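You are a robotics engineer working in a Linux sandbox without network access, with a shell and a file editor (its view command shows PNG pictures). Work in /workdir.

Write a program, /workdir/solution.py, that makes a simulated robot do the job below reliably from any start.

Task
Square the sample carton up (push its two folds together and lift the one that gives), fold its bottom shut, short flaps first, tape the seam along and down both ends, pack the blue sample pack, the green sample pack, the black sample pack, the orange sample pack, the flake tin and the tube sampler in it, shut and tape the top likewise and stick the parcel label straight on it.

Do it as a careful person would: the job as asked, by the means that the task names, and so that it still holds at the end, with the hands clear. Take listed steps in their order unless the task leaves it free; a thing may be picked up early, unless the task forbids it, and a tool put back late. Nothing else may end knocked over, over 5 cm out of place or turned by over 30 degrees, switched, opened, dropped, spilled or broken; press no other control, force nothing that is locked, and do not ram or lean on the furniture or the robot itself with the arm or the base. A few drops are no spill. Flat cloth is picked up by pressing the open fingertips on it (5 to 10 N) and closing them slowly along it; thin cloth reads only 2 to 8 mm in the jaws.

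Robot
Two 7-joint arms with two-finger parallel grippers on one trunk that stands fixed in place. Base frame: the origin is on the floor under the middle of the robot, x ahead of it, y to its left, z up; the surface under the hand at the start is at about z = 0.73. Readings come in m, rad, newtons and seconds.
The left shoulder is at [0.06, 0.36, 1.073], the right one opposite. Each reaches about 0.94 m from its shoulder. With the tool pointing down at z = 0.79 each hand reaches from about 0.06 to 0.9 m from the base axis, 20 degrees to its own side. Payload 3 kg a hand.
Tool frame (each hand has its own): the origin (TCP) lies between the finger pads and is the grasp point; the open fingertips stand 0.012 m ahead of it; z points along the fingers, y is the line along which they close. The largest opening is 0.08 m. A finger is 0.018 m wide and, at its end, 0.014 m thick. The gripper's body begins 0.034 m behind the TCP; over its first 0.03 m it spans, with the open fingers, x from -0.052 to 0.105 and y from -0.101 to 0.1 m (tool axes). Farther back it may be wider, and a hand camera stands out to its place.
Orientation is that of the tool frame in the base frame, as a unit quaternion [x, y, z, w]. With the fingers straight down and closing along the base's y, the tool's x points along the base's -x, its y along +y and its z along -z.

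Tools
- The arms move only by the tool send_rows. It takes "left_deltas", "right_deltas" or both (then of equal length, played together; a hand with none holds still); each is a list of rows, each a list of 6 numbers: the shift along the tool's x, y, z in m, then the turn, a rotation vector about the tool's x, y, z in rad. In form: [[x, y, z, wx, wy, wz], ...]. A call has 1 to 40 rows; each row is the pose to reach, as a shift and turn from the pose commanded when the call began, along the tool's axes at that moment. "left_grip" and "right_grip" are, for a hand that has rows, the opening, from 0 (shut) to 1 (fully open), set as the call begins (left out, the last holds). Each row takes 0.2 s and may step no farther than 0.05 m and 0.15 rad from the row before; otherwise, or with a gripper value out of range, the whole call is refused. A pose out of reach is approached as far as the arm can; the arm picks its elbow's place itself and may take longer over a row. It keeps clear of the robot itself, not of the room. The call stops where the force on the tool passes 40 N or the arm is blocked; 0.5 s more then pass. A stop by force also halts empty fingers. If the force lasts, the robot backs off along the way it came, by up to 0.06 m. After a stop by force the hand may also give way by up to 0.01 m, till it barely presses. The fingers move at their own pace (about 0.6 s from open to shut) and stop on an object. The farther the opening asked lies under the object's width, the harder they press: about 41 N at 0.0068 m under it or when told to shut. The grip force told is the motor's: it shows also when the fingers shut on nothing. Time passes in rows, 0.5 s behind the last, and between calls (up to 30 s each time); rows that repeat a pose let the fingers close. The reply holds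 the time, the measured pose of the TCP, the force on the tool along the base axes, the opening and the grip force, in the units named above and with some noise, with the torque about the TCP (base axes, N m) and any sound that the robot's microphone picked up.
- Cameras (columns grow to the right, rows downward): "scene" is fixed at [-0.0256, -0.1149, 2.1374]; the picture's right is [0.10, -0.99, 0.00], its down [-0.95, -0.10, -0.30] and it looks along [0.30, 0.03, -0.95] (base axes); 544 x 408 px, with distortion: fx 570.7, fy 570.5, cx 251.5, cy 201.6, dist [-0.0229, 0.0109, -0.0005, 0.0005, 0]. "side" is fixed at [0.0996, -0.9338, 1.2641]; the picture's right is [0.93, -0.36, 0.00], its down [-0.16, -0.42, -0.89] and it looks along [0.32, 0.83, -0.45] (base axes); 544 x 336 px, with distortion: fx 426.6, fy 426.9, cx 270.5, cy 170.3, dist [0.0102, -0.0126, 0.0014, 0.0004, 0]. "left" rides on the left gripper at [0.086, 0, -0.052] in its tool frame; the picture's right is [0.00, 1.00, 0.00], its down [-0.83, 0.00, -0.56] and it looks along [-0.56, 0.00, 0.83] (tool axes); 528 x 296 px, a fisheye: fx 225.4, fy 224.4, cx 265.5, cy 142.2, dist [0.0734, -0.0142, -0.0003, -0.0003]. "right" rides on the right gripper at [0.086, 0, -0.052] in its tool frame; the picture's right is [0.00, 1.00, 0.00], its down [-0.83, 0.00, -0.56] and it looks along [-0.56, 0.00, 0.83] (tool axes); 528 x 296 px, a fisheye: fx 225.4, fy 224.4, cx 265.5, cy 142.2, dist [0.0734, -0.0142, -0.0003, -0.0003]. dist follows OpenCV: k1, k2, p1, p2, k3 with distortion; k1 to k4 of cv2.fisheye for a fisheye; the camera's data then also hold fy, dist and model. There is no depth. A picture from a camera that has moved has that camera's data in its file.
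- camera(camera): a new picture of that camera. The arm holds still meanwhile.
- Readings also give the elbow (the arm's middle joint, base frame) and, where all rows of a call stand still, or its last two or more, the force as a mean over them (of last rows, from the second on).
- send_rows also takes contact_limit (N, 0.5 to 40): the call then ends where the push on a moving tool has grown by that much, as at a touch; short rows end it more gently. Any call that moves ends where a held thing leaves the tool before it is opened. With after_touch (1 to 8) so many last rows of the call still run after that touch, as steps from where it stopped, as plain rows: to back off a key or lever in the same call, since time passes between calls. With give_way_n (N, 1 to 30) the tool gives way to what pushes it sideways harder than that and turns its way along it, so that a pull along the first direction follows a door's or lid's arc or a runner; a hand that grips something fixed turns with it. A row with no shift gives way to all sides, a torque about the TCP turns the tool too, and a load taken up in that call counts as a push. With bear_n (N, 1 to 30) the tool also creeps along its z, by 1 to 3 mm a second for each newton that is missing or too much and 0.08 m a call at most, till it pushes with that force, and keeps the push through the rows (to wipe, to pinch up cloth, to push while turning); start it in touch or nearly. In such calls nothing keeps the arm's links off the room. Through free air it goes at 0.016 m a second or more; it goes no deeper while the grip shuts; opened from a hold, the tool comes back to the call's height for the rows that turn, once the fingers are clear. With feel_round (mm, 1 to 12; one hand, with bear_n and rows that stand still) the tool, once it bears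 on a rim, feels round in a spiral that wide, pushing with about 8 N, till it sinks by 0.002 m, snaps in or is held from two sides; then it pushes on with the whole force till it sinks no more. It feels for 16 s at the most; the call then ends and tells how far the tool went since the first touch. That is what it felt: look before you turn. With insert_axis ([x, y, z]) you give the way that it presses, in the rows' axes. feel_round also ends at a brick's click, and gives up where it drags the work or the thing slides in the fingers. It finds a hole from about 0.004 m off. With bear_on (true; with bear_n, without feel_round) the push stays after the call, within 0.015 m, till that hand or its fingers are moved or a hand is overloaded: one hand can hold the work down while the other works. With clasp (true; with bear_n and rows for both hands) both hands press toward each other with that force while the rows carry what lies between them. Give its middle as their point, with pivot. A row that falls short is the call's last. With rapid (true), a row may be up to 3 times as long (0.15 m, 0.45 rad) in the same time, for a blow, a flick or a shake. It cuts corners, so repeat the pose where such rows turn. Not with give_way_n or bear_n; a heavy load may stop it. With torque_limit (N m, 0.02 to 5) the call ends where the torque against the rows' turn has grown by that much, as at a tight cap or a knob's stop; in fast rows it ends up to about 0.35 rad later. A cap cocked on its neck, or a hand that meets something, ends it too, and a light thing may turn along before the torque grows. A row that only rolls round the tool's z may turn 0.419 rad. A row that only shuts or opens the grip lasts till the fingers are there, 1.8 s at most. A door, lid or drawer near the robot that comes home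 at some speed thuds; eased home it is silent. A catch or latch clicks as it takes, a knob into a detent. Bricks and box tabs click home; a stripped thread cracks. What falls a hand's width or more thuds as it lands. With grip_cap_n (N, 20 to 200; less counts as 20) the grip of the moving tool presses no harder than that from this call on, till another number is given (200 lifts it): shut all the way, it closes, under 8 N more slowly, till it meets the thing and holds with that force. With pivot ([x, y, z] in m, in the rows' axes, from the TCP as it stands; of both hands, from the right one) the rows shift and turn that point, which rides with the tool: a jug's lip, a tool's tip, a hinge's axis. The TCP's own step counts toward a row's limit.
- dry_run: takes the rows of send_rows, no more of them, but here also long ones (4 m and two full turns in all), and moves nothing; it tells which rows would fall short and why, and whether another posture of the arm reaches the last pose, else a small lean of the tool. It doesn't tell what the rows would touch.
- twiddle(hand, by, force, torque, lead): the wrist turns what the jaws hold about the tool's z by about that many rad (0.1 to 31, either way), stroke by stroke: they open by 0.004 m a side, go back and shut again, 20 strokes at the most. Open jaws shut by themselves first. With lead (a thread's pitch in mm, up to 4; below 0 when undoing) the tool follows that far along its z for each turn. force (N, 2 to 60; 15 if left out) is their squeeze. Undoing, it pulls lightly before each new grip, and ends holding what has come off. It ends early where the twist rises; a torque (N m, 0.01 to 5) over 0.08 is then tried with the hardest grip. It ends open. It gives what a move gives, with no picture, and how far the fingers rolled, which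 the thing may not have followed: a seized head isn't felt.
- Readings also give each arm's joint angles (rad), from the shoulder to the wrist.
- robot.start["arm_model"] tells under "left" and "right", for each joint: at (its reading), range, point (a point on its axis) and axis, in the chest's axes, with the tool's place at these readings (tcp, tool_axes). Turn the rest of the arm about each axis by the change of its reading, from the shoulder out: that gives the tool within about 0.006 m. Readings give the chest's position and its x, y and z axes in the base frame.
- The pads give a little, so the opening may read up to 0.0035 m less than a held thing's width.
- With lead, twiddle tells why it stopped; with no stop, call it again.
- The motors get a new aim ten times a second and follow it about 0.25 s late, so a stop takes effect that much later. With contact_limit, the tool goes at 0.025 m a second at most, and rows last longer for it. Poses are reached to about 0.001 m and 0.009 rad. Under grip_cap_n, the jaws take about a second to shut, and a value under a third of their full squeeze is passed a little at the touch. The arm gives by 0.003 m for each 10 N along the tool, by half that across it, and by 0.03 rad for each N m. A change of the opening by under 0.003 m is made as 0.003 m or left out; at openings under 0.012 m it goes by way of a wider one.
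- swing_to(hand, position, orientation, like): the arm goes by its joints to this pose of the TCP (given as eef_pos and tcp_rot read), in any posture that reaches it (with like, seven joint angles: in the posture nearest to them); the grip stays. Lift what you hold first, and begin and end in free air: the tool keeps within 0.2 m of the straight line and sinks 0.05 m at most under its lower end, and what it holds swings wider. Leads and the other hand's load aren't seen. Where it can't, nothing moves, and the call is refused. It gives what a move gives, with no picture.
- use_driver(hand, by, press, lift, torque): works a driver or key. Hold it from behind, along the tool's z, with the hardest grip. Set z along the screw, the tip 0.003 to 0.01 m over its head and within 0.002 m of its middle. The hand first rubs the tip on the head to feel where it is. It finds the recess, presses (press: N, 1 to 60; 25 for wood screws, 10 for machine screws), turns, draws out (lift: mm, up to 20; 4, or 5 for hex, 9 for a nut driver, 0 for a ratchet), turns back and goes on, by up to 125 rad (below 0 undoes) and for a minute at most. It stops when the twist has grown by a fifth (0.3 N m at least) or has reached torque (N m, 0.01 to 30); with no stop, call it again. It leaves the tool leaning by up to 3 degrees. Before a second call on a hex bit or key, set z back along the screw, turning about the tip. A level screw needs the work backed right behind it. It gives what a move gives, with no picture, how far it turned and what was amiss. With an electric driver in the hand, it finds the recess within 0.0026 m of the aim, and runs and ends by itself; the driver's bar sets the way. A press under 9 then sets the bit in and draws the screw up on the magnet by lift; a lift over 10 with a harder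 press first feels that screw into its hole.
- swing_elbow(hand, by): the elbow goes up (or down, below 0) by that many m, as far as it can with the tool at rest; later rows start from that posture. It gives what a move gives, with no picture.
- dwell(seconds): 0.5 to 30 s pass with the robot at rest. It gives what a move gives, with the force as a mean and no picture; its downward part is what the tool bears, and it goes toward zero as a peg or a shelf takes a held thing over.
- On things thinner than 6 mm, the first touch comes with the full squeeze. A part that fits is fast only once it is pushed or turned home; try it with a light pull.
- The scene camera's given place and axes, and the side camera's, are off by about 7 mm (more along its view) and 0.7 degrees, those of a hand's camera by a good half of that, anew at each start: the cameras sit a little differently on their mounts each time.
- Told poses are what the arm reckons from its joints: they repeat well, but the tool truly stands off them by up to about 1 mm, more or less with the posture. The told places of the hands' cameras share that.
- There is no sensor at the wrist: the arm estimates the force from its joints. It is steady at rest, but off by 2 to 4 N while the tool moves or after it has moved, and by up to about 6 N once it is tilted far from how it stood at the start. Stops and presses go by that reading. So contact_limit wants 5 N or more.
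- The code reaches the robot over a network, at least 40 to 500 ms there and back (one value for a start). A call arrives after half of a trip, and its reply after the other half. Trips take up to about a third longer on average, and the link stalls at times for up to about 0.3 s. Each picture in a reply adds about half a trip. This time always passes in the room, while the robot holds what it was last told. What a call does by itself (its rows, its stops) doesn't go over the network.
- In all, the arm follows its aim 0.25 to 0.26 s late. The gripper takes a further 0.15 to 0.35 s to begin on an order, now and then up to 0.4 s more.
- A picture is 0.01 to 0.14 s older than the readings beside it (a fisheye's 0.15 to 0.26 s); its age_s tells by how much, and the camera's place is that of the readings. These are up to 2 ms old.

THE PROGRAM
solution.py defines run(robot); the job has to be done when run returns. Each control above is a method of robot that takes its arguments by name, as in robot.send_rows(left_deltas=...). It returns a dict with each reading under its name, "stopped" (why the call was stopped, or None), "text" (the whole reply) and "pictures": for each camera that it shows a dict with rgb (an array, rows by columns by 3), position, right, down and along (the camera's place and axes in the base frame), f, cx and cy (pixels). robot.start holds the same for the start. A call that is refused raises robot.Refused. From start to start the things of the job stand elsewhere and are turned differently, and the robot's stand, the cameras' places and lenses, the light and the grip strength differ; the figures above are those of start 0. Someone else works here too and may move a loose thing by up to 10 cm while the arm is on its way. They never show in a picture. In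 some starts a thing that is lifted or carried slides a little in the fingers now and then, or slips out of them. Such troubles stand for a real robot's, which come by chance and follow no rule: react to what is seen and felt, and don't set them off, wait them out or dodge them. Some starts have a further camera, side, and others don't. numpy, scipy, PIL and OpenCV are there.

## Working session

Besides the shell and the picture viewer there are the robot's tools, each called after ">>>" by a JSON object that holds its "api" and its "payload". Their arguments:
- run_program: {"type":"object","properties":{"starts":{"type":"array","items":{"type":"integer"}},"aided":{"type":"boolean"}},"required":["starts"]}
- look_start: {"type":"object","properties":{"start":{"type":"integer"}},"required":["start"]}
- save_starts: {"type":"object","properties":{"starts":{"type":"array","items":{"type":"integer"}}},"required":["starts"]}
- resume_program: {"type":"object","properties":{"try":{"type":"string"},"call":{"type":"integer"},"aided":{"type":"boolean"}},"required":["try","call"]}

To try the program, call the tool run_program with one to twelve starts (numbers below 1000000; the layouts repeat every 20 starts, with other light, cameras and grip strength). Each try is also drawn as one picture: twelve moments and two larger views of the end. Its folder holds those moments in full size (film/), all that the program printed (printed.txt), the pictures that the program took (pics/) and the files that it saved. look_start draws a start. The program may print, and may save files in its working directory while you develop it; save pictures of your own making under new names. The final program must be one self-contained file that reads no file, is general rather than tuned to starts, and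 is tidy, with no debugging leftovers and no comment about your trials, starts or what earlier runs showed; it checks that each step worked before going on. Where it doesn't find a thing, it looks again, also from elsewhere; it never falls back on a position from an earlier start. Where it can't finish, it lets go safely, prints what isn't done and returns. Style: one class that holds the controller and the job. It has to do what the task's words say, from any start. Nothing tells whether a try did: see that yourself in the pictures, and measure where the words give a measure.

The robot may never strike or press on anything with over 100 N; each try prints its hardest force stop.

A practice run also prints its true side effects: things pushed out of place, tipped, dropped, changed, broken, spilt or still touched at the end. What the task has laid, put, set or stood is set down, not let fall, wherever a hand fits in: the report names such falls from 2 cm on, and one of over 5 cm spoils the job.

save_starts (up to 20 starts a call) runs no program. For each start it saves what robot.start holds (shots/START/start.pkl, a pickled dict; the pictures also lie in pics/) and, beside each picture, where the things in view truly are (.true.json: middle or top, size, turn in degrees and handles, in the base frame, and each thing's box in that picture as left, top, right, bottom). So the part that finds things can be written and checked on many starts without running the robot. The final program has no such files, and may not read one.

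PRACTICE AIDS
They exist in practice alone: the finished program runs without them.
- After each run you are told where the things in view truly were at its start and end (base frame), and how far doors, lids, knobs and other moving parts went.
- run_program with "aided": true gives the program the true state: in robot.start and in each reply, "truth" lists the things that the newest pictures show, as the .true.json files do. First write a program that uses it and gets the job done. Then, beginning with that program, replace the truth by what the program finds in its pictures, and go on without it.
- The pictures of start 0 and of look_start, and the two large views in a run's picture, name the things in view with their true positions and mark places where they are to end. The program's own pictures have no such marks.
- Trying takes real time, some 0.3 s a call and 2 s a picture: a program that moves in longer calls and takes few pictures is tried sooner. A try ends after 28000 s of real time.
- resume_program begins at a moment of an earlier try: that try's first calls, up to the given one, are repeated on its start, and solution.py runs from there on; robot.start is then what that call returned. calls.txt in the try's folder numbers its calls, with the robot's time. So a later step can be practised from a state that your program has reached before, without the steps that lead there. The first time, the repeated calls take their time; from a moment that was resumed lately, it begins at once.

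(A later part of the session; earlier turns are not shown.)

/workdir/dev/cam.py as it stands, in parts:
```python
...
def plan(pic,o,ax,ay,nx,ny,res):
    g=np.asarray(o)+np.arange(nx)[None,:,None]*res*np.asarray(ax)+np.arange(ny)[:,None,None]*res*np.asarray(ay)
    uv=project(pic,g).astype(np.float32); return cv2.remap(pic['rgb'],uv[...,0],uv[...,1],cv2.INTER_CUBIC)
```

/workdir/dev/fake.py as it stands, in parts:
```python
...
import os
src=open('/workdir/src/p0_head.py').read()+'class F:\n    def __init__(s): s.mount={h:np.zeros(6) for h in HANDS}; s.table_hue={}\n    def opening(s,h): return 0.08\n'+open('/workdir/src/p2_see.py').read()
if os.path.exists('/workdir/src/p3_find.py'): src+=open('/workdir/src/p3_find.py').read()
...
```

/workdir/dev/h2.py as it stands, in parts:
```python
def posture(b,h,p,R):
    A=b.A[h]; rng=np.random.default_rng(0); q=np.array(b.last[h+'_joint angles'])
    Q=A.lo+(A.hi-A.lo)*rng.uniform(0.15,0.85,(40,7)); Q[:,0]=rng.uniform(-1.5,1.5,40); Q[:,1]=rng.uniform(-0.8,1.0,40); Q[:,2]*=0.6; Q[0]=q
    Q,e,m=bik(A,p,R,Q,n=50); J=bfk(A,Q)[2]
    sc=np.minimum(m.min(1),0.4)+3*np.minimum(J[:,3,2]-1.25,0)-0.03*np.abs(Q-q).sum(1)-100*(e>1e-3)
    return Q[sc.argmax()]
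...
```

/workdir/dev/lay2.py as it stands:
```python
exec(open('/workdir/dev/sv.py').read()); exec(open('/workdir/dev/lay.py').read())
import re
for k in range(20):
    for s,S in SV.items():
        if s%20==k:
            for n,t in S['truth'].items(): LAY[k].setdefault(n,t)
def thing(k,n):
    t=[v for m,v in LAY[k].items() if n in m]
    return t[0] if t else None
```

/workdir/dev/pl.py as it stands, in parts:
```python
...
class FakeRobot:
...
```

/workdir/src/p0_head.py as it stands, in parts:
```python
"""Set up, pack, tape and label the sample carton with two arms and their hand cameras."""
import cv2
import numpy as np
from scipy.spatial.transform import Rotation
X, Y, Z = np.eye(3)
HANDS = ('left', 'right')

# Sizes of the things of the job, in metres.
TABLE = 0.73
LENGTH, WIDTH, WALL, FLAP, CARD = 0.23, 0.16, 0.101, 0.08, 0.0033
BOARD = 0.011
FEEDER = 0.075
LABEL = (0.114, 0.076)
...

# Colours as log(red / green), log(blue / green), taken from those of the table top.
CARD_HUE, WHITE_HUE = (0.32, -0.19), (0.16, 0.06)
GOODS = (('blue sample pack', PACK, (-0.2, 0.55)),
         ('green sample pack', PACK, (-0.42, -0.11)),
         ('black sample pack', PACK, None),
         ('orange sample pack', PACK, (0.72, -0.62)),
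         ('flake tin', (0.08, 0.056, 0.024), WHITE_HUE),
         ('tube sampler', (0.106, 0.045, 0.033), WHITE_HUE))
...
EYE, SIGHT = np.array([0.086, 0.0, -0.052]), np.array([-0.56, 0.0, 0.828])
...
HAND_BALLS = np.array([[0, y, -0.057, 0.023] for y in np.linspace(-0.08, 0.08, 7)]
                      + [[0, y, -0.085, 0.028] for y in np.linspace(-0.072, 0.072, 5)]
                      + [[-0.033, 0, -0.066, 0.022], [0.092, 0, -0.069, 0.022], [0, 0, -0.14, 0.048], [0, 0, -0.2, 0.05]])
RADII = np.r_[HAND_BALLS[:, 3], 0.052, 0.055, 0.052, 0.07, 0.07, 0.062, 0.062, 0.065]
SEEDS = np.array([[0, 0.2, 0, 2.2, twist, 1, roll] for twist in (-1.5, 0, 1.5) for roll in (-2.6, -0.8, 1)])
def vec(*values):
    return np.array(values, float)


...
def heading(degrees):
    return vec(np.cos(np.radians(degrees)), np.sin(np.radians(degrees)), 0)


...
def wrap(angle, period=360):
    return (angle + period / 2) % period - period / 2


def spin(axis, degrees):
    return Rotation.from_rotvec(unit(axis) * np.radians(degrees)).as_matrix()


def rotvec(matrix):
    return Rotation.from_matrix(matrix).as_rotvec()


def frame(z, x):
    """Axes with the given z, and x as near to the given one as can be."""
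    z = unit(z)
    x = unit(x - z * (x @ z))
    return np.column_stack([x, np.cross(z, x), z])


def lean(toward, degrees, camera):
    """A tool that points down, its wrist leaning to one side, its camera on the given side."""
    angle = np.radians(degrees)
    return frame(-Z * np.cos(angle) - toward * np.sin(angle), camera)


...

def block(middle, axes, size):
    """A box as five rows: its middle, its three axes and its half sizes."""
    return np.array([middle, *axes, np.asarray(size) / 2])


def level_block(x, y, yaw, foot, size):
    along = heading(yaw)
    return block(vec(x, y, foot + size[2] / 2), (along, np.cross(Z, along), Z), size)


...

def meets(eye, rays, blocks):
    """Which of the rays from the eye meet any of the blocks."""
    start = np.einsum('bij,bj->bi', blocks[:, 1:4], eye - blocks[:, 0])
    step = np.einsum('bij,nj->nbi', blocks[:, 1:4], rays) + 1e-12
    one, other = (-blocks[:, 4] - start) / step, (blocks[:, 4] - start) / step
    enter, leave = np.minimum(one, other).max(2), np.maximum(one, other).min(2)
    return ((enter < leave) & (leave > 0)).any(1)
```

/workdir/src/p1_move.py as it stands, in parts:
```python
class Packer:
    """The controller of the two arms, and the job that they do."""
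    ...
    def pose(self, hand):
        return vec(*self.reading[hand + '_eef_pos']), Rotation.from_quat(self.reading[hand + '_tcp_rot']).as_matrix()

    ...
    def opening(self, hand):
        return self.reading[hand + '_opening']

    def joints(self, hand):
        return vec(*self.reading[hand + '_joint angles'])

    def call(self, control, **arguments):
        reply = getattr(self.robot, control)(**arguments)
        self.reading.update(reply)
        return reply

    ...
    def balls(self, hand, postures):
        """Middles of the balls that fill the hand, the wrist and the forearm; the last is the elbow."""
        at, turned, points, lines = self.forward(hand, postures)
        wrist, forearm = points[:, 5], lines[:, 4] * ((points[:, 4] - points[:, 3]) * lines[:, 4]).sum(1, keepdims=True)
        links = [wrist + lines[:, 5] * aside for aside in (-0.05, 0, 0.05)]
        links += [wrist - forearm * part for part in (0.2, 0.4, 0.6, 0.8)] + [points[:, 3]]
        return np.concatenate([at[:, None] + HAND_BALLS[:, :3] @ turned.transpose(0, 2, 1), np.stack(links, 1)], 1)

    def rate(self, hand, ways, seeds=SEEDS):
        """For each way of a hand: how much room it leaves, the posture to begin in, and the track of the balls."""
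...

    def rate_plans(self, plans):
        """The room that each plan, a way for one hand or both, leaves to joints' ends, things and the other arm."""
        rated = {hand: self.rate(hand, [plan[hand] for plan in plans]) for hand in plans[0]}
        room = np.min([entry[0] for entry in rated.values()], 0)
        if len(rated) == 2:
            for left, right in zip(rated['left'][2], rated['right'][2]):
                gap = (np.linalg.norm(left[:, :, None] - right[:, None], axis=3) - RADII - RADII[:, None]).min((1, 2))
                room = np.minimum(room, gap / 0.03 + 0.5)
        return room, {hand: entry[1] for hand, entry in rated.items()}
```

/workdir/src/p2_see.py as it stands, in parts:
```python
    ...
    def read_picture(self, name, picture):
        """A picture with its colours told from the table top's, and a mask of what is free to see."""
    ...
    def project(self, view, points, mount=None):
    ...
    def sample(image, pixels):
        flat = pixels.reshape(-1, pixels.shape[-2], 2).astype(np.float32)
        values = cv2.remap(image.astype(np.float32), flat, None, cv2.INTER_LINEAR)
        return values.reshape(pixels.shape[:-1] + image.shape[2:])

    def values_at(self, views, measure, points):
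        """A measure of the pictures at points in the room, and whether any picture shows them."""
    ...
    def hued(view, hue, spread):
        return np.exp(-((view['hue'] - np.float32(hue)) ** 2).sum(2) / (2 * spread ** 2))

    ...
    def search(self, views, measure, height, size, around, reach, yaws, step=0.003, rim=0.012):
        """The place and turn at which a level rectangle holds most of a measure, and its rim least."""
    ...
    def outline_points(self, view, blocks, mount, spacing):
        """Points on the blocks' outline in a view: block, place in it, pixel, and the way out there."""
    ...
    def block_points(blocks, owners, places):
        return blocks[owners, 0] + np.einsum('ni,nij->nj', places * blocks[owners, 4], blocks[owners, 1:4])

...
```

```bash
cd /workdir/dev; cat e19.py e20.py e21.py; for r in 022 023 024 025 026 027 028 029; do echo "== $r"; cut -c1-150 ../runs/${r}_*/printed.txt | grep -v "^\[\]" | head -24; done | cut -c1-130 | head -150
```

```text
def run(robot):
    b=B(robot)
    o=V(0.479,-0.069,0.9115); e=V(np.cos(np.radians(50)),np.sin(np.radians(50)),0); n=np.cross(Z,e); E=np.c_[e,n,Z]
    def st(tag): print(tag,b.ang(),'FL',(b.force('left')@E).round(1),'FR',(b.force('right')@E).round(1),b.last['stopped'] or '')
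    p,R=b.pose('right'); G=R@frame(-Z,x=-X).T; rol=p-G@(PG-ROL); print((rol-o)@E,np.degrees(np.arcsin(-G[2,0])))
    for s,z,pt in ((0.123,0.008,85),(0.117,0.013,80),(0.105,0.014,70),(0.085,0.013,62),(0.065,0.012,60)):
        b.go('right',*gunpose(o+e*s+Z*z,e,pt),step=0.003,turn=0.03,hold=3); st((s,z))
    b.pic('scene','c0'); print(tapes(b))
    RL=lean(n,45,n*-1); 
    b.go('left',b.pose('left')[0]+Z*0.05+n*0.03)
    p,R=b.campose(o+n*0.2+e*0.17+Z*0.1,o+e*0.1,-Z)
    b.go('left',o+n*0.2+Z*0.15); b.go('left',*b.campose(o+n*0.16+e*0.2+Z*0.08,o+e*0.11,e*-1-n)); b.pic('left','l0'); st('look')
    b.pic('scene','c1'); print(tapes(b))
def run(robot):
    b=B(robot)
    o=V(0.480,-0.072,0.9115); e=V(np.cos(np.radians(48)),np.sin(np.radians(48)),0); n=np.cross(Z,e); E=np.c_[e,n,Z]
    def st(tag): print(tag,'FL',(b.force('left')@E).round(1),'FR',(b.force('right')@E).round(1),b.last['stopped'] or '')
    def where():
        b.pic('side','tmp'); c=b.T('sample carton'); i=b.T('inside'); print('  carton',c and ((V(*c['centre'])-o)@E,c['yaw']),b.ang())
    st('start')
    RL=lean(n,20,-n)
    RL=frame(RL[:,2],x=-e)
    b.go('left',b.pose('left')[0]+Z*0.05,grip=0.0); b.swing('left',*tcp(o+e*0.07+n*0.05+Z*0.08,RL)); b.go('left',*tcp(o+e*0.07+n*0.05+Z*0.008,RL),step=0.01,hold=1)
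    b.go('left',hold=12,bear_n=15,bear_on=True); st('bear')
    for s,z,pt in ((-0.118,0.011,20),(-0.127,0.006,20),(-0.128,-0.004,20),(-0.127,-0.025,20),(-0.127,-0.055,20)):
        b.go('right',*gunpose(o+e*s+Z*z,e,pt),step=0.003,turn=0.03,hold=3); st((s,z))
    where(); b.pic('side','s0')
    for s,z,pt in ((-0.128,-0.055,40),(-0.129,-0.055,50),(-0.13,-0.055,58),(-0.132,-0.055,66),(-0.135,-0.06,75),(-0.15,-0.06,75)):
        b.go('right',*gunpose(o+e*s+Z*z,e,pt),step=0.003,turn=0.05,hold=3); st((s,z,pt))
    b.pic('side','s1')
    b.go('right',*gunpose(o-e*0.16+Z*0.1,e,60),step=0.01,hold=3); st('up'); where(); b.pic('side','s2'); b.pic('left','l2')
def run(robot):
    b=B(robot)
    o=V(0.487,-0.073,0.9115); e=V(np.cos(np.radians(49)),np.sin(np.radians(49)),0); n=np.cross(Z,e); E=np.c_[e,n,Z]
    def rol():
        p,R=b.pose('right'); G=R@frame(-Z,x=-X).T; return p-G@(PG-ROL)
    def st(tag): print(tag,((rol()-o)@E).round(4),'FR',(b.force('right')@E).round(1),b.last['stopped'] or '')
    def press(d,F,way=None):
        kw=dict(bear_n=F,insert_axis=[float(v) for v in b.cmd['right'][1].T@d])
        return b.way('right',way,step=0.007,**kw) if way else b.go('right',hold=9,**kw)
    b.go('left',hold=10,bear_n=15,bear_on=True)
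    b.way('right',[gunpose(o-e*0.09+Z*0.06,e,35),gunpose(o-e*0.09+Z*0.016,e,35)],step=0.02,hold=2); st('above')
    try: press(-Z,6); st('bear')
    except robot.Refused as x: print(x); b.go('right',*gunpose(o-e*0.09+Z*0.009,e,35),step=0.003,hold=2); st('plain')
    z0=(rol()-o)[2]
    for s,z in ((-0.116,z0),(-0.122,z0-0.002),(-0.1265,0.003),(-0.1265,-0.006)):
        b.go('right',*gunpose(o+e*s+Z*z,e,35),step=0.007,hold=2); st('c')
    for z in (-0.03,-0.055):
        b.go('right',*gunpose(o-e*0.1265+Z*z,e,35),step=0.007,hold=2); st('w')
    for pt in (40,44,48,52):
        b.go('right',*gunpose(o-e*0.1265-Z*0.055,e,pt),turn=0.05,hold=2); st(pt)
        if 'snap' in b.last['text']: break
    b.go('right',*gunpose(o-e*0.16-Z*0.05,e,45),step=0.01); b.go('right',*gunpose(o-e*0.16+Z*0.1,e,60),step=0.02,hold=2); b.pic('side','s0')
    b.go('left',b.pose('left')[0]+Z*0.05); b.go('left',b.pose('left')[0]+n*0.2+Z*0.03)
    b.go('right',*gunpose(o+e*0.145+Z*0.06,e,85)); b.go('right',*gunpose(o+e*0.145-Z*0.07,e,85),step=0.02)
    b.go('right',*gunpose(o+e*0.07-Z*0.07,e,92),step=0.007,hold=2); st('pushed')
    b.go('right',*gunpose(o+e*0.085-Z*0.07,e,92),step=0.007,hold=2); st('off')
    o,e,n=carton(b); print(o,e); E=np.c_[e,n,Z]
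== 022
[ 0.468  -0.058   0.9115] [ 0.682   0.7314 -0.    ] babof=42 fbof=47 lbof=87 lw=90 rbof=87 rw=90
bear babof=90 baw=90 fbof=90 lbof=90 rbof=90 rtf=-0 rw=90 FL [-6.1  0.4 11.9] FR [-0.7  1.6  0.9] 
[-0.087  -0.0011  0.0166]
up t=389.4 | r p[ 0.5576 -0.384   1.0567] err[ 0.0282  0.1236 -0.3   ] 0.2d F[-0.8 -2.2 -1.8] o0.0219
   ! the right upper arm leant on something, up to 27 N / stopped in row 19 (right hand): the arm was blocked (upper arm on the ot
up45 t=394.3 | r p[0.6314 0.0472 1.1787] err[0. 0. 0.] 0.0d F[-2.1 -2.2 -4.2] o0.0219
[0.049, 0.986, 0.571, 0.846, 1.009, 1.918, 1.421]
   ! the right upper arm leant on something, up to 8 N
near babof=88 baw=90 fbof=86 rbof=90 rtf=-0 rw=90 FL [0.9 0.8 6.9] FR [-2.  -1.4 -2.6] 
[ 0.138  0.    -0.05 ] [-0.2  0.5 -0.6]
[ 0.136  0.    -0.05 ] [-0.1  0.7 -1.1]
[ 0.134  0.    -0.05 ] [-0.3  0.5 -1.1]
[ 0.132  0.    -0.05 ] [-0.6 -0.7 -1.1]
[ 0.13  0.   -0.05] [ 1.1  0.7 -1.8]
[ 0.128  0.    -0.05 ] [ 2.8  1.2 -1.2]
[ 0.126  0.    -0.05 ] [ 3.1  0.6 -1. ]
[ 0.124  0.    -0.05 ] [ 4.5  0.3 -0.4]
[ 0.122  0.    -0.05 ] [ 4.8  0.5 -1.3]
[ 0.12  0.   -0.05] [ 5.9  0.  -1.3]
[{'name': 'red tape gun', 'centre': [0.585, 0.077, 1.003], 'size': [0.307, 0.125, 0.058], 'yaw': 133.0, 'tilt': 95, 'foot_top_z': 
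[ 0.12    0.     -0.0375] [ 5.7  1.5 -2.7]
[ 0.12   0.    -0.025] [ 5.2  2.4 -3.4]
[ 0.12    0.     -0.0125] [4.3 0.7 0.3]
[ 0.12  0.   -0.  ] [ 4.5  2.2 -1.3]
== 023
[ 0.1258  0.0116 -0.0008] 89.18999606809966
   ! heard: rip
(0.123, 0.008) babof=88 baw=90 fbof=86 rbof=90 rtf=-0 rw=90 FL [-3.9  0.6  8.9] FR [ 0.4  0.3 -2.8] 
(0.117, 0.013) babof=89 baw=90 fbof=89 rbof=90 rtf=-0 rw=90 FL [-3.6  0.7  5.9] FR [-0.5  0.4 -0.6] 
(0.105, 0.014) babof=90 baw=90 fbof=89 rbof=90 rtf=-0 rw=90 FL [-3.4  0.9  5.4] FR [-2.4 -0.1 -4.7] 
(0.085, 0.013) babof=89 baw=90 fbof=89 rbof=90 rtf=-0 rw=90 FL [-3.1  0.6  5.4] FR [-3.4  0.6 -2.1] 
   ! heard: rip
(0.065, 0.012) babof=89 baw=90 fbof=89 rbof=90 rtf=-0 rw=90 FL [-3.1  0.7  5.3] FR [-2.6  2.  -0.2] 
[{'name': 'red tape gun', 'centre': [0.502, -0.041, 1.075], 'size': [0.307, 0.125, 0.058], 'yaw': 51.0, 'tilt': 91, 'foot_top_z': 
look babof=89 fbof=89 lbof=90 ltf=0 lw=90 rbof=90 FL [ 0.3 -2.  -1.1] FR [-3.3  0.6 -0.6] 
[{'name': 'red tape gun', 'centre': [0.502, -0.041, 1.075], 'size': [0.307, 0.125, 0.058], 'yaw': 51.0, 'tilt': 91, 'foot_top_z': 
== 024
start FL [-0.6 -1.6 -1.7] FR [-3.   0.4 -1.1] 
(0.06, 0.009) FL [-0.8 -1.7 -0.6] FR [-3.7  0.7 11. ] 
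   ! heard: rip, rip
(0.03, 0.009) FL [-0.7 -1.6 -0.7] FR [-2.8  1.9  5.8] 
   ! heard: rip
(0.0, 0.009) FL [ 0.3 -1.7 -0.5] FR [-2.6  1.6  5.2] 
   ! heard: rip, rip, rip
(-0.05, 0.009) FL [-0.1 -1.1 -0.2] FR [-3.6 -0.4  3.4] 
   ! heard: rip, rip, rip
(-0.1, 0.009) FL [-0.3 -1.  -0.4] FR [-2.  -0.8  4.2] 
  carton (array([ 0.0001,  0.0821, -0.0505]), -132.0) babof=90 fbof=90 ftf=1 lbof=90 lw=90 rbof=90 rw=90
   ! left hand out of reach, approached as far as the arm can: row 6 (row 6: joint 6, 7 at its end (1 is at the shoulder); short b
Traceback (most recent call last):
  File "solution.py", line 123, in run
    b.go('left',*tcp(o+e*0.07+n*0.05+Z*0.06,RL),grip=0.5); b.go('left',*tcp(o+e*0.07+n*0.05+Z*0.008,RL),step=0.01,hold=1)
    ~~~~^^^^^^^^^^^^^^^^^^^^^^^^^^^^^^^^^^^^^^^^^^^^^^^^^
  File "solution.py", line 62, in go
    P=s.path(h,[(p,R)],step,turn); return s.play({h:P+[P[-1]]*hold},{h:grip},**kw)
                                          ~~~~~~^^^^^^^^^^^^^^^^^^^^^^^^^^^^^^^^^^
  File "solution.py", line 53, in play
== 025
start FL [-1.6 -1.8 -1.3] FR [-2.2 -0.9  4.2] 
   ! left hand out of reach, approached as far as the arm can: row 9 (row 9: joint 6, 7 at its end (1 is at the shoulder); short b
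Traceback (most recent call last):
  File "solution.py", line 119, in run
    b.go('left',*tcp(o+e*0.07+n*0.05+Z*0.06,RL),grip=0.0); b.go('left',*tcp(o+e*0.07+n*0.05+Z*0.008,RL),step=0.01,hold=1)
    ~~~~^^^^^^^^^^^^^^^^^^^^^^^^^^^^^^^^^^^^^^^^^^^^^^^^^
  File "solution.py", line 62, in go
    P=s.path(h,[(p,R)],step,turn); return s.play({h:P+[P[-1]]*hold},{h:grip},**kw)
                                          ~~~~~~^^^^^^^^^^^^^^^^^^^^^^^^^^^^^^^^^^
  File "solution.py", line 53, in play
    raise RuntimeError('short '+o['text'][-300:])
RuntimeError: short 487, 0.646, 2.053, -0.785]
right_elbow: [0.1569, -0.385, 1.3838]
left joints allow a turn about the tool's z of: [6.283, 0.0]
chest position: [-0.0001, 0.0003, 1.0731]
chest axes: [[1.0, -0.0002, 0.0002], [0.0002, 1.0, -0.0003], [-0.0002, 0.0003, 1.0]]
heard: rip
stops so far: 6, the hardest at 56 N
== 026
start FL [-1.6 -1.8 -1.3] FR [-2.2 -0.9  4.2] 
bear FL [-1.8  2.4 15. ] FR [-3.5 -1.1  3.4] 
(-0.118, 0.011) FL [-0.2  0.5 14.7] FR [-5.9  0.4  5.1] 
(-0.127, 0.006) FL [-0.3  0.9 14.7] FR [-3.1 -0.2 -3.8] 
(-0.128, -0.004) FL [-0.3  0.7 14.8] FR [-2.5 -1.1 -3.2] 
(-0.127, -0.025) FL [-0.2  0.7 14.8] FR [-3.7  1.5 -4.1] 
(-0.127, -0.055) FL [-0.4  0.7 14.9] FR [-2.1 -1.  -3. ] 
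  carton (array([-0.0002,  0.0779, -0.0505]), -132.0) babof=90 baw=90 fbof=90 lbof=90 lw=90 rbof=90
(-0.128, -0.055, 40) FL [-0.3  0.3 15.4] FR [-3.8  1.4 -3.5] 
   ! heard: snap
(-0.129, -0.055, 50) FL [-0.2  0.8 15.3] FR [-1.7  0.4 -3.2] 
(-0.13, -0.055, 58) FL [ 1.3  1.  15.1] FR [-13.3   0.6   3.4] 
(-0.132, -0.055, 66) FL [ 2.7  1.8 14.9] FR [-16.9  -0.   14.3] 
   ! stopped in row 9 (right hand): the force on the tool passed its limit at 42 N (the readings are from after the stop); the com
(-0.135, -0.06, 75) FL [ 0.5 -0.6  2.3] FR [-8.1 -0.4  3.3] stopped in row 9 (right hand): the force on the tool passed its limit 
(-0.15, -0.06, 75) FL [ 1.2 -0.6  3.2] FR [-15.3   0.5  15.4] 
up FL [ 0.2 -0.5  3.1] FR [-2.  -0.9 -3.9] 
  carton (array([ 0.0026,  0.0763, -0.0505]), -131.0) babof=90 baw=90 fbof=90 lbof=90 lw=90 rbof=90
== 027
above [-0.09    0.0009  0.0158] FR [-1.6 -0.2 -2. ] 
   ! heard: rip
bear [-0.0886  0.0011  0.0155] FR [-2.8 -0.1  0.2] 
   ! heard: rip
c [-0.1164 -0.0007  0.0152] FR [-4.1  1.1 -0.3] 
c [-0.1247 -0.0013  0.0096] FR [-2.7  1.3 -2.6] 
c [-0.1261 -0.0006  0.0082] FR [-9.   1.7 11.8] 
c [-0.1284  0.0001  0.0016] FR [-20.8   0.9  22.8] 
   ! stopped in row 4 (right hand): the force on the tool passed its limit at 44 N (the readings are from after the stop); the com
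w [-0.131   0.0003 -0.0108] FR [-1.8  0.4 -3.8] stopped in row 4 (right hand): the force on the tool passed its limit at 44 N (the
w [-0.1257  0.0008 -0.0529] FR [-2.1  1.5 -3.4] 
40 [-0.1241  0.0006 -0.0518] FR [-3.5 -0.4 -3.4] 
44 [-0.1252  0.0005 -0.053 ] FR [-3.3 -1.  -4.3] 
48 [-0.1247  0.0005 -0.0526] FR [-3.8 -0.8 -1.5] 
   ! heard: snap
52 [-0.1242  0.0002 -0.0521] FR [-1.6  1.2 -2.8] 
pushed [ 0.0712 -0.001  -0.0656] FR [-2.8  1.3 -4.2] 
off [ 0.0866 -0.0008 -0.0656] FR [-2.5  0.6 -1.9] 
[ 0.451  -0.12    0.9115] [ 0.6561  0.7547 -0.    ]
== 028
('free', 92) [ 0.1406  0.0012 -0.0803] FR [-3.6  0.5 -4.6] 
on [ 0.129   0.0018 -0.0807] FR [ 3.6  0.1 -4. ] 
   ! heard: rip
rolled [ 0.1286  0.0019 -0.0459] FR [ 1.1  1.1 -2.5] 
   ! heard: snap
('free', 102) [ 0.1401  0.0016 -0.0704] FR [-3.3 -0.2 -2.2] 
on [ 0.1286  0.002  -0.0719] FR [ 2.6  1.6 -2.8] 
   ! heard: rip
rolled [ 0.128   0.0016 -0.0368] FR [ 3.7 -0.1 -4.8] 
   ! heard: snap
('free', 115) [ 0.1407  0.0011 -0.0601] FR [-2.9  0.6 -3. ] 
on [ 0.1279  0.0013 -0.0625] FR [ 4.5 -0.  -1.2] 
   ! heard: rip
rolled [ 0.1278 -0.0004 -0.0282] FR [ 2.8 -1.2 -2.7] 
off [ 0.1496 -0.0009 -0.0252] FR [-2.6 -0.1 -1.5] 
off [ 0.149  -0.0011  0.0597] FR [-2.6  0.9 -4.7] 
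   ! heard: snap
over [-0.1461  0.0001  0.049 ] FR [-1.8 -0.1 -4.1] 
free [-0.1447  0.0006 -0.0045] FR [-3.2  1.4 -3.8] 
bear [-0.1391  0.0006 -0.0047] FR [-2.5  0.9 -2.5] 
down [-0.1358  0.0004 -0.0555] FR [-3.1 -0.6 -3.6] 
44 [-0.1352 -0.0002 -0.0544] FR [-2.5  2.3 -3.2] 
48 [-0.1361 -0.0009 -0.0545] FR [-3.3  1.1 -2.1] 
52 [-0.1363 -0.0005 -0.055 ] FR [-2.8 -0.  -4.3] 
== 029
```

```bash
cd /workdir; python3 - <<'E'
s=open('src/p0_head.py').read()
s=s.replace("RADII = np.r_[HAND_BALLS[:, 3], 0.052, 0.055, 0.052, 0.07, 0.07, 0.062, 0.062, 0.065]","RADII = np.r_[HAND_BALLS[:, 3], 0.052, 0.055, 0.052, 0.07, 0.07, 0.062, 0.062, 0.065, 0.075]")
s=s.replace("HANDS = ('left', 'right')","HANDS = ('left', 'right')\nOUTWARD = {'left': Y, 'right': -Y}\nOTHER = {'left': 'right', 'right': 'left'}")
s=s.replace('''def block(middle, axes, size):''','''def shifted(pose, shift):
    return pose[0] + shift, pose[1]


def carried(pose, pivot, turn, shift):
    """A pose that is turned about a point and then shifted."""
    return pivot + shift + turn @ (pose[0] - pivot), turn @ pose[1]


def filled(plan, step, turn):
    """A plan with so many poses put in between that no hand steps or turns by more than given."""
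    rows = {hand: [] for hand in plan}
    for starts, ends in pairwise(zip(*plan.values())):
        legs = [(end[0] - start[0], rotvec(end[1] @ start[1].T)) for start, end in zip(starts, ends)]
        count = 1 + int(max(max(np.linalg.norm(shift) / step, np.linalg.norm(twist) / turn) for shift, twist in legs))
        for hand, start, (shift, twist) in zip(plan, starts, legs):
            rows[hand] += [carried(start, start[0], Rotation.from_rotvec(twist * part).as_matrix(), shift * part)
                           for part in np.arange(1, count + 1) / count]
    return rows


def portion(plan, first, last=None):
    return {hand: way[first:last] for hand, way in plan.items()}


def viewpoint(target, azimuth, tilt, distance):
    """A hand whose camera looks at the target from one side; at a tilt of -34 it looks straight down."""
    axes = lean(heading(azimuth), tilt, heading(azimuth))
    return target - axes @ (SIGHT * distance + EYE), axes


def block(middle, axes, size):''')
s=s.replace("import cv2\n","from itertools import pairwise, product\n\nimport cv2\n")
s=s.replace('''def meets(eye''','''def gun_blocks(x, y, yaw):
    """The red parts of the tape gun as it lies: its handle, and the disc at x, y on its roll."""
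    handle = vec(x, y, 0) - spin(Z, yaw) @ (DISC - (0.007, 0, 0))
    return np.array([level_block(*handle[:2], yaw, GUN_LEVEL - 0.013, (0.1265, 0.0217, 0.026))]
                    + [level_block(x, y, turn, GUN_LEVEL + 0.021, (0.07, 0.0139, 0.002)) for turn in np.arange(8) * 22.5])


def leaflet_blocks(x, y, yaw):
    """The leaflet, which leans back from its foot at x, y."""
    up = Z * np.cos(np.radians(27)) + heading(yaw) * np.sin(np.radians(27))
    axes = (heading(yaw + 90), np.cross(up, heading(yaw + 90)), up)
    return block(vec(x, y, TABLE) + up * 0.1485, axes, (0.42, 0.002, 0.297))[None]


def meets(eye''')
s=s.replace('''# Colours as log''','''# The tape gun as it lies, from the middle of its handle (x forward, y toward its roll), and that point's height.
DISC, ROLLER, GRIP = np.array([[0.1305, 0.026, 0], [0.234, -0.033, 0], [0.044, 0, -0.002]])
GUN_LEVEL = 0.759

# Colours as log''')
open('src/p0_head.py','w').write(s)
s=open('src/p1_move.py').read()
s=s.replace('''        links += [wrist - forearm * part for part in (0.2, 0.4, 0.6, 0.8)] + [points[:, 3]]
''','''        links += [wrist - forearm * part for part in (0.2, 0.4, 0.6, 0.8)] + [points[:, 2] * 0.6 + points[:, 1] * 0.4, points[:, 3]]
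''').replace("the hand, the wrist and the forearm;","the hand and the arm;")
i=s.index("    def rate_plans")
s=s[:i]+'''    def rate_plans(self, plans, from_here=False, alone=False):
        """The room that each plan, a way for one hand or both, leaves to joints' ends, things and the other arm."""
        rooms, postures = [], {}
        tracks = {hand: self.balls(hand, self.joints(hand)[None])[None] for hand in HANDS}
        for hand in plans[0]:
            seeds = self.joints(hand)[None] if from_here else SEEDS
            room, postures[hand], tracks[hand] = self.rate(hand, [plan[hand] for plan in plans], seeds)
            rooms.append(room)
        if not alone or len(postures) == 2:
            for left, right in zip(*np.broadcast_arrays(tracks['left'], tracks['right'])):
                gaps = np.linalg.norm(left[:, :, None] - right[:, None], axis=3) - RADII - RADII[:, None]
                rooms.append(gaps.min((1, 2)) / 0.03 + 0.5)
        return np.min(rooms, 0), postures

    def choose(self, build, variants, alone=True):
        """The variant whose plan leaves most room; of those that leave enough, the first."""
        variants = list(variants)
        room = self.rate_plans([build(*variant) for variant in variants], alone=alone)[0]
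        best = (np.minimum(room, 0.8) - 0.1 * np.linspace(0, 1, len(room))).argmax()
        if room[best] < -0.5:
            raise RuntimeError('it is out of reach')
        return variants[best]

    # ------------------------------------------------------------------ moving

    def move(self, plan, grip=None, step=0.045, turn=0.14, rest=0, **options):
        """Take one hand or both through their poses. Tells whether a touch ended it."""
        rows = filled({hand: [self.aim[hand], *way] + [way[-1]] * rest for hand, way in plan.items()}, step, turn)
        grips = grip if isinstance(grip, dict) else dict.fromkeys(plan, grip)
        options.update({hand + '_grip': float(width / 0.08) for hand, width in grips.items() if width is not None})
        for first in range(0, len(rows[next(iter(plan))]), 40):
            for hand, way in portion(rows, first, first + 40).items():
                place, axes = self.aim[hand]
                options[hand + '_deltas'] = [np.r_[(p - place) @ axes, rotvec(axes.T @ a)].tolist() for p, a in way]
            reply = self.call('send_rows', **options)
            short = 'out of reach' in reply['text']
            for hand, way in portion(rows, first, first + 40).items():
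                self.aim[hand] = self.pose(hand) if short or reply['stopped'] or 'bear_n' in options else way[-1]
            if reply['stopped'] and 'contact_limit' in options and 'passed its limit' not in reply['stopped']:
                return True
            if short or reply['stopped']:
                raise RuntimeError(reply['stopped'] or 'a pose was out of reach')
        return False

    def shift(self, hand, by, **options):
        return self.move({hand: [shifted(self.aim[hand], by)]}, **options)

    def squeeze(self, hand, width):
        self.move({hand: [self.aim[hand]]}, grip=width, rest=5)
        return self.opening(hand)

    def bear(self, hand, force):
        """Press along the fingers with this force, and go on doing so."""
        self.move({hand: [self.aim[hand]]}, rest=11, bear_n=force, bear_on=True)

    def swing(self, hand, pose, posture):
        self.call('swing_to', hand=hand, position=pose[0].tolist(), like=posture.tolist(),
                  orientation=Rotation.from_matrix(pose[1]).as_quat().tolist())
        self.aim[hand] = self.pose(hand)

    def glide(self, plan, grip=None):
        """Go straight to where a plan begins, if all of it can be done from there."""
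        route = filled({hand: [self.aim[hand], way[0]] for hand, way in plan.items()}, 0.08, 0.3)
        rest = filled(plan, 0.2, 0.5)
        best = self.rate_plans([plan], alone=True)[0][0]
        if self.rate_plans([{hand: route[hand] + rest[hand] for hand in plan}], from_here=True)[0][0] < min(0.4, best - 0.1):
            return False
        self.move(route, grip)
        return True

    def rise(self, hand):
        place, axes = self.aim[hand]
        if place[2] < CLEAR - 0.02:
            self.glide({hand: [(vec(*place[:2], CLEAR), axes)]})

    def park(self, hand):
        home = {hand: [(vec(0.42, 0, 1.1) + OUTWARD[hand] * 0.5, frame(-Z, -X))]}
        if np.linalg.norm(self.aim[hand][0] - home[hand][0][0]) > 0.02:
            self.rise(hand)
            if not self.glide(home):
                self.swing(hand, home[hand][0], self.rate_plans([home])[1][hand][0])

    def approach(self, plan, grip=None, holding=()):
        """Bring the hands through free air to where a plan begins. Hands that are holding stay."""
        if not self.glide(plan, grip):
            idle = [hand for hand in HANDS if hand not in plan and hand not in holding]
            for hand in idle + list(plan)[1:]:
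                self.park(hand)
            if not (idle and self.glide(plan, grip)):
                for hand, way in plan.items():
                    high = vec(*way[0][0][:2], max(way[0][0][2], CLEAR))
                    ways = [[(high + OUTWARD[hand] * aside, way[0][1]), *way] for aside in (0.1, 0)]
                    room, postures, _ = self.rate(hand, ways)
                    pick = int(room[0] < min(room[1], 0.3))
                    self.rise(hand)
                    self.swing(hand, ways[pick][0], postures[pick])
                self.move(portion(plan, 0, 1), grip)
        self.aim.update({hand: self.pose(hand) for hand in plan})

'''
open('src/p1_move.py','w').write(s)
s=open('src/p0_head.py').read()
s=s.replace("TABLE = 0.73\n","TABLE = 0.73\nCLEAR = 1.08\n")
open('src/p0_head.py','w').write(s)
E
cat > src/p3_find.py <<'E'

    def seek(self, views, measure, shape, start, reach, turns, step=0.01):
        """Shift and turn shape(x, y, yaw, ...) to where a measure is highest within its outline and lowest without."""
        span = np.arange(-reach, reach + 1e-6, step)
        shifts = np.array([(x, y, 0) for x in span for y in span if np.hypot(x, y) <= reach + 1e-6])
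        scores = np.zeros((len(turns), len(shifts)))
        for view, (row, turn) in product(views, enumerate(turns)):
            blocks = shape(*start[:2], start[2] + turn, *start[3:])
            owners, places, _, out = self.outline_points(view, blocks, None, 0.025)
            if len(owners):
                pixels = self.project(view, self.block_points(blocks, owners, places) + shifts[:, None])
                for gap in (-6, -2.5, 2.5, 6):
                    free = self.sample(view['free'], pixels + out * gap) * self.sample(view['free'], pixels - out * gap)
                    scores[row] -= np.sign(gap) * (free * self.sample(measure(view), pixels + out * gap)).mean(1)
        row, column = np.unravel_index(scores.argmax(), scores.shape)
        return start + np.r_[shifts[column, :2], turns[row], np.zeros(len(start) - 3)]

    # ------------------------------------------------------------------ finding things

    def foreign(self, view):
        """1 on whatever has neither the table top's colour nor that of wood and card."""
        return 1 - np.maximum(self.hued(view, CARD_HUE, 0.13), self.hued(view, (0, 0), 0.07))

    def red(self, view):
        return np.clip((view['hue'][..., 0] - 0.45) / 0.3, 0, 1) * np.clip((view['hue'][..., 1] + 0.35) / 0.2, 0, 1)

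    def white(self, view):
        return np.clip(view['light'] / 0.4, 0, 1.2) * self.hued(view, WHITE_HUE, 0.2)

    def goods_colour(self, view, hue):
        if hue is None:
            return np.clip(-(view['light'] + 0.35) / 0.4, 0, 1) * self.hued(view, WHITE_HUE, 0.17)
        if hue == WHITE_HUE:
            return self.white(view)
        size = np.linalg.norm(hue)
        along, aside = view['hue'] @ (vec(*hue) / size), view['hue'] @ (vec(-hue[1], hue[0]) / size)
        least = max(vec(*CARD_HUE) @ hue / size + 0.05, 0.1)
        return np.clip((along - least) / 0.15, 0, 1) * np.exp(-(aside / 0.2) ** 2 / 2)

    def picture(self, hand):
        return self.read_picture(hand, self.call('camera', camera=hand)['pictures'][hand])

    def look(self, targets, azimuths, tilt, distance, holding=()):
        """Views of a target for each hand that has one, from the first side that is well within reach."""
        def build(*sides):
            return {hand: [viewpoint(targets[hand], side, tilt, distance)] for hand, side in zip(targets, sides)}

        self.approach(build(*self.choose(build, azimuths, alone=not holding)), 0.08, holding)
        return [self.picture(hand) for hand in targets]

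    def find_flat_carton(self, views, around, reach):
        """Middle of the lower long wall and the turn toward the fold that gives, or None."""
        size = (LENGTH + WIDTH + CARD, WALL + 2 * FLAP)
        score, (x, y, yaw) = self.search(views, self.brown, TABLE + 0.008, size, around, reach, range(0, 180, 3), 0.005, 0.015)
        if score < 0.45:
            return None
        # The slit between the upper flaps lies nearer to the fold that stays.
        slits = np.array([[[vec(x, y, TABLE + 0.008) + spin(Z, yaw + turn) @ (along, across, 0)
                            for across in np.r_[-0.12:-0.06:0.005, 0.06:0.12:0.005]]
                           for along in np.arange(-0.05, -0.02, 0.001)] for turn in (0, 180)])
        light = self.values_at(views, lambda view: view['light'], slits)[0].mean(2)
        yaw += 180 * (light.min(1) - np.median(light, 1)).argmin()
        return vec(*(vec(x, y, 0) - heading(yaw) * WIDTH / 2)[:2], wrap(yaw), 2)

    def find_goods(self, views, item, around, reach, foot=TABLE + BOARD):
        """Place and turn of one of the goods, or None."""
        name, size, hue = item

        def colour(view):
            return self.goods_colour(view, hue) + self.red(view) * {'flake tin': -2, 'tube sampler': 2}.get(name, 0)

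        score, guess = self.search(views, lambda view: (self.foreign(view) + colour(view)) / 2,
                                   foot + size[2], size, around, reach, range(0, 180, 5), rim=0.009)
        place, share = self.fit(views, self.foreign, lambda *pose: level_block(*pose, foot, size)[None],
                                guess, (0.005, 0.005, 4), (4, 3, 2), spacing=0.005)
        return place, score, share

    def find_gun(self, views, around, reach):
        """Place of the red disc on the tape gun's roll and the gun's turn, or None."""
        score, guess = self.search(views, self.red, GUN_LEVEL + 0.023, (0.055, 0.055), around, reach, (0,), rim=0.02)
        guess = self.seek(views, self.red, gun_blocks, guess, 0.005, range(-180, 180, 6), 0.005)
        place, share = self.fit(views, self.red, gun_blocks, guess, (0.01, 0.01, 5), (6, 4, 3, 2), spacing=0.006)
        return place, score, share

    def find_label(self, views, around, reach):
        """Place of the label's middle and its turn, or None."""
        score, guess = self.search(views, self.white, TABLE + FEEDER, LABEL, around, reach, range(-45, 46, 3))
        place, share = self.fit(views, self.white, lambda *pose: level_block(*pose, TABLE + FEEDER, (*LABEL, 0.0004))[None],
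                                guess, (0.005, 0.005, 4), (4, 3, 2), spacing=0.005)
        return place, score, share

    def find_leaflet(self, views, around):
        guess = self.seek(views, self.white, leaflet_blocks, vec(*around[:2], 0), 0.2, range(-20, 21, 4), 0.0125)
        return self.fit(views, self.white, leaflet_blocks, guess, (0.02, 0.02, 5), (6, 4, 3), spacing=0.015)
E
cat > /tmp/a.py <<'E'
exec(open('/workdir/dev/pl.py').read())
for k,S in SV.items():
    f=Packer(FakeRobot(k)); W={(tag,c):f.read_picture(c,p) for tag,c,p,_ in S['shots'] if c in HANDS}; c=S['truth']['sample carton']; t0=time.time()
    V=[v for (tag,c),v in W.items() if tag in (0,'c')]
    g=f.find_flat_carton(V,vec(0.5,0,0),0.3); t1=time.time()
    p,sh=f.fit(V,f.brown,lying_carton,g,[0.02,0.02,5,0.01],reaches=(9,6,4,3,2,2),calibrate=True)
    print(k,g,p[:3]-vec(*c['centre'][:2],c['yaw']),round(sh,2),'%.1f %.1f'%(t1-t0,time.time()-t1)); t0=time.time()
    gun=f.find_gun([W[0,'right']],p+vec(0,-0.3,0,0),0.3); T=S['truth']['red tape gun']; d=vec(*T['handles'][0])+spin(Z,T['yaw'])@DISC
    print('   gun',gun[0]-vec(*d[:2],T['yaw']),np.round(gun[1:],2),'%.1f'%(time.time()-t0)); t0=time.time()
    l=f.find_leaflet([W[0,'right'],W[0,'left']],vec(p[0]+0.22,0.03)); T=thing(k,'leaflet')
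    print('   leaf',l,T and (vec(*T['centre'])-heading(T['yaw']+90)*0.0965,T['yaw']+90),'%.1f'%(time.time()-t0))
    T=thing(k,'label'); l=f.find_label([W[0,'right']],d+vec(0,-0.15,0),0.2); print('   label',l[0]-vec(*T['centre'][:2],T['yaw']+90),np.round(l[1:],2))
    b=vec(p[0],p[1]+0.27)
    print('   ',*[(lambda r:'%s %s %.2f %.2f|'%(it[0][:5],r[0],*r[1:]))(f.find_goods([W[0,'left']],it,b,0.25)) for it in GOODS])
E
time python3 /tmp/a.py
```

```text
0 [  0.38   0.   -90.     2.  ] [-0.    -0.     0.086] 0.88 0.1 0.3
   gun [-0.     0.001  0.899] [0.85 0.78] 0.2
   leaf (array([ 0.585, -0.036, -4.218]), np.float64(0.5)) (array([ 0.618, -0.046,  0.863]), 8.0) 0.5
   label [-0.001  0.002  0.039] [0.97 1.  ]
    blue  [ 0.252  0.194 89.478] 0.55 0.76| green [ 0.337  0.199 90.438] 0.51 0.39| black [ 0.423  0.193 90.917] 0.43 0.49| orang [ 0.504  0.215 -1.17 ] 0.42 0.31| flake [0.473 0.319 0.67 ] 0.84 0.79| tube  [0.453 0.313 0.367] 0.86 0.83|
9 [  0.63    0.045 -90.      2.   ] [ 0.    -0.001  0.306] 0.84 0.1 0.3
   gun [ 0.001 -0.     0.569] [0.75 0.92] 0.2
   leaf (array([ 0.878,  0.104, -9.768]), np.float64(1.0)) None 0.5
   label [-0.001  0.001 -0.005] [0.94 0.99]
    blue  [ 0.518  0.252 90.858] 0.64 1.00| green [ 0.605  0.252 92.077] 0.55 0.77| black [ 0.69   0.254 89.479] 0.48 0.58| orang [ 0.776  0.279 -1.994] 0.45 0.41| flake [0.566 0.372 0.971] 0.86 0.44| tube  [0.717 0.376 1.331] 0.83 0.86|
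12 [   0.507    0.055 -102.       2.   ] [-0.001  0.     0.378] 0.9 0.1 0.3
   gun [-0.     0.003  1.547] [0.84 0.91] 0.2
   leaf (array([0.68 , 0.15 , 0.836]), np.float64(1.0)) None 0.5
   label [-0.001  0.003 -0.179] [0.99 0.97]
    blue  [ 0.341  0.264 88.972] 0.63 0.65| green [ 0.429  0.262 89.875] 0.53 0.60| black [ 0.513  0.26  88.333] 0.48 0.49| orang [ 0.57   0.259 90.474] 0.39 0.42| flake [0.566 0.386 1.031] 0.87 0.71| tube  [0.544 0.38  0.193] 0.79 0.93|
13 [  0.483   0.114 -84.      2.   ] [ 0.    -0.     0.354] 0.93 0.1 0.4
   gun [0.001 0.    0.504] [0.84 0.84] 0.2
   leaf (array([ 0.69 ,  0.062, -8.814]), np.float64(0.6923076923076923)) (array([0.707, 0.051, 0.863]), -2.0) 0.5
   label [-0.001  0.001 -0.085] [0.98 1.  ]
    blue  [ 0.366  0.324 88.221] 0.67 0.83| green [ 0.453  0.322 87.688] 0.54 0.74| black [ 0.536  0.319 89.504] 0.42 0.60| orang [ 0.624  0.341 -1.122] 0.42 0.39| flake [ 0.418  0.444 -1.687] 0.89 0.44| tube  [ 0.569  0.44  -1.812] 0.82 0.74|
17 [  0.611   0.047 -72.      2.   ] [-0.002 -0.001  0.011] 0.93 0.1 0.3
   gun [-0.001 -0.     0.865] [0.8  0.92] 0.2
   leaf (array([ 0.857,  0.161, -3.883]), np.float64(0.9642857142857143)) None 0.5
   label [-0.002  0.001 -0.318] [1. 1.]
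    blue  [ 0.507  0.256 90.336] 0.65 0.74| green [ 0.594  0.259 92.803] 0.57 0.70| black [ 0.682  0.263 92.423] 0.48 0.56| orang [ 0.737  0.265 93.584] 0.40 0.38| flake [0.557 0.383 2.139] 0.85 0.77| tube  [0.703 0.385 2.796] 0.77 0.97|
4 [  0.519  -0.121 177.      2.   ] [ 0.003 -0.     0.101] 0.89 0.1 0.3
   gun [0.004 0.001 0.599] [0.82 0.85] 0.2
   leaf (array([ 0.687,  0.066, -2.612]), np.float64(0.9047619047619048)) (array([0.681, 0.066, 0.863]), -3.0) 0.5
   label [ 0.002 -0.001 -0.169] [0.92 0.92]
    blue  [ 0.309  0.192 92.989] 0.57 0.57| green [ 0.397  0.195 93.93 ] 0.51 0.67| black [ 0.483  0.2   95.   ] 0.42 0.59| orang [0.556 0.231 1.353] 0.45 0.36| flake [0.353 0.317 3.376] 0.83 0.75| tube  [0.505 0.326 3.1  ] 0.76 1.00|
5 [  0.394  -0.046 -84.      2.   ] [ 0.    -0.    -0.274] 0.92 0.1 0.3
   gun [-0.002  0.001  0.849] [0.84 0.77] 0.2
   leaf (array([ 0.61 , -0.026,  5.22 ]), np.float64(0.8148148148148148)) (array([ 0.601, -0.025,  0.863]), 3.0) 0.5
   label [-0.005  0.    -0.486] [0.93 1.  ]
    blue  [ 0.252  0.156 91.868] 0.64 0.87| green [ 0.337  0.158 92.606] 0.56 0.59| black [ 0.424  0.16  93.11 ] 0.52 0.54| orang [ 0.49   0.162 94.373] 0.41 0.24| flake [0.47  0.29  3.256] 0.80 0.76| tube  [0.447 0.284 2.54 ] 0.78 0.88|
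8 [  0.393  -0.002 -78.      2.   ] [-0.    -0.001 -0.055] 0.88 0.1 0.3
   gun [ 0.    -0.     0.952] [0.85 0.96] 0.2
   leaf (array([ 0.596, -0.013,  0.779]), np.float64(0.391304347826087)) (array([ 0.631, -0.02 ,  0.863]), 13.0) 0.5
   label [-0.001  0.    -0.415] [0.94 1.  ]
    blue  [ 0.249  0.225 88.802] 0.63 0.80| green [ 0.334  0.222 88.226] 0.58 0.65| black [ 0.422  0.22  90.765] 0.55 0.76| orang [ 0.501  0.242 -2.025] 0.41 0.34| flake [ 0.304  0.348 -1.2  ] 0.88 0.55| tube  [ 0.45   0.34  -0.485] 0.75 0.99|
real	0m13.689s
user	0m13.476s
sys	0m0.243s
```

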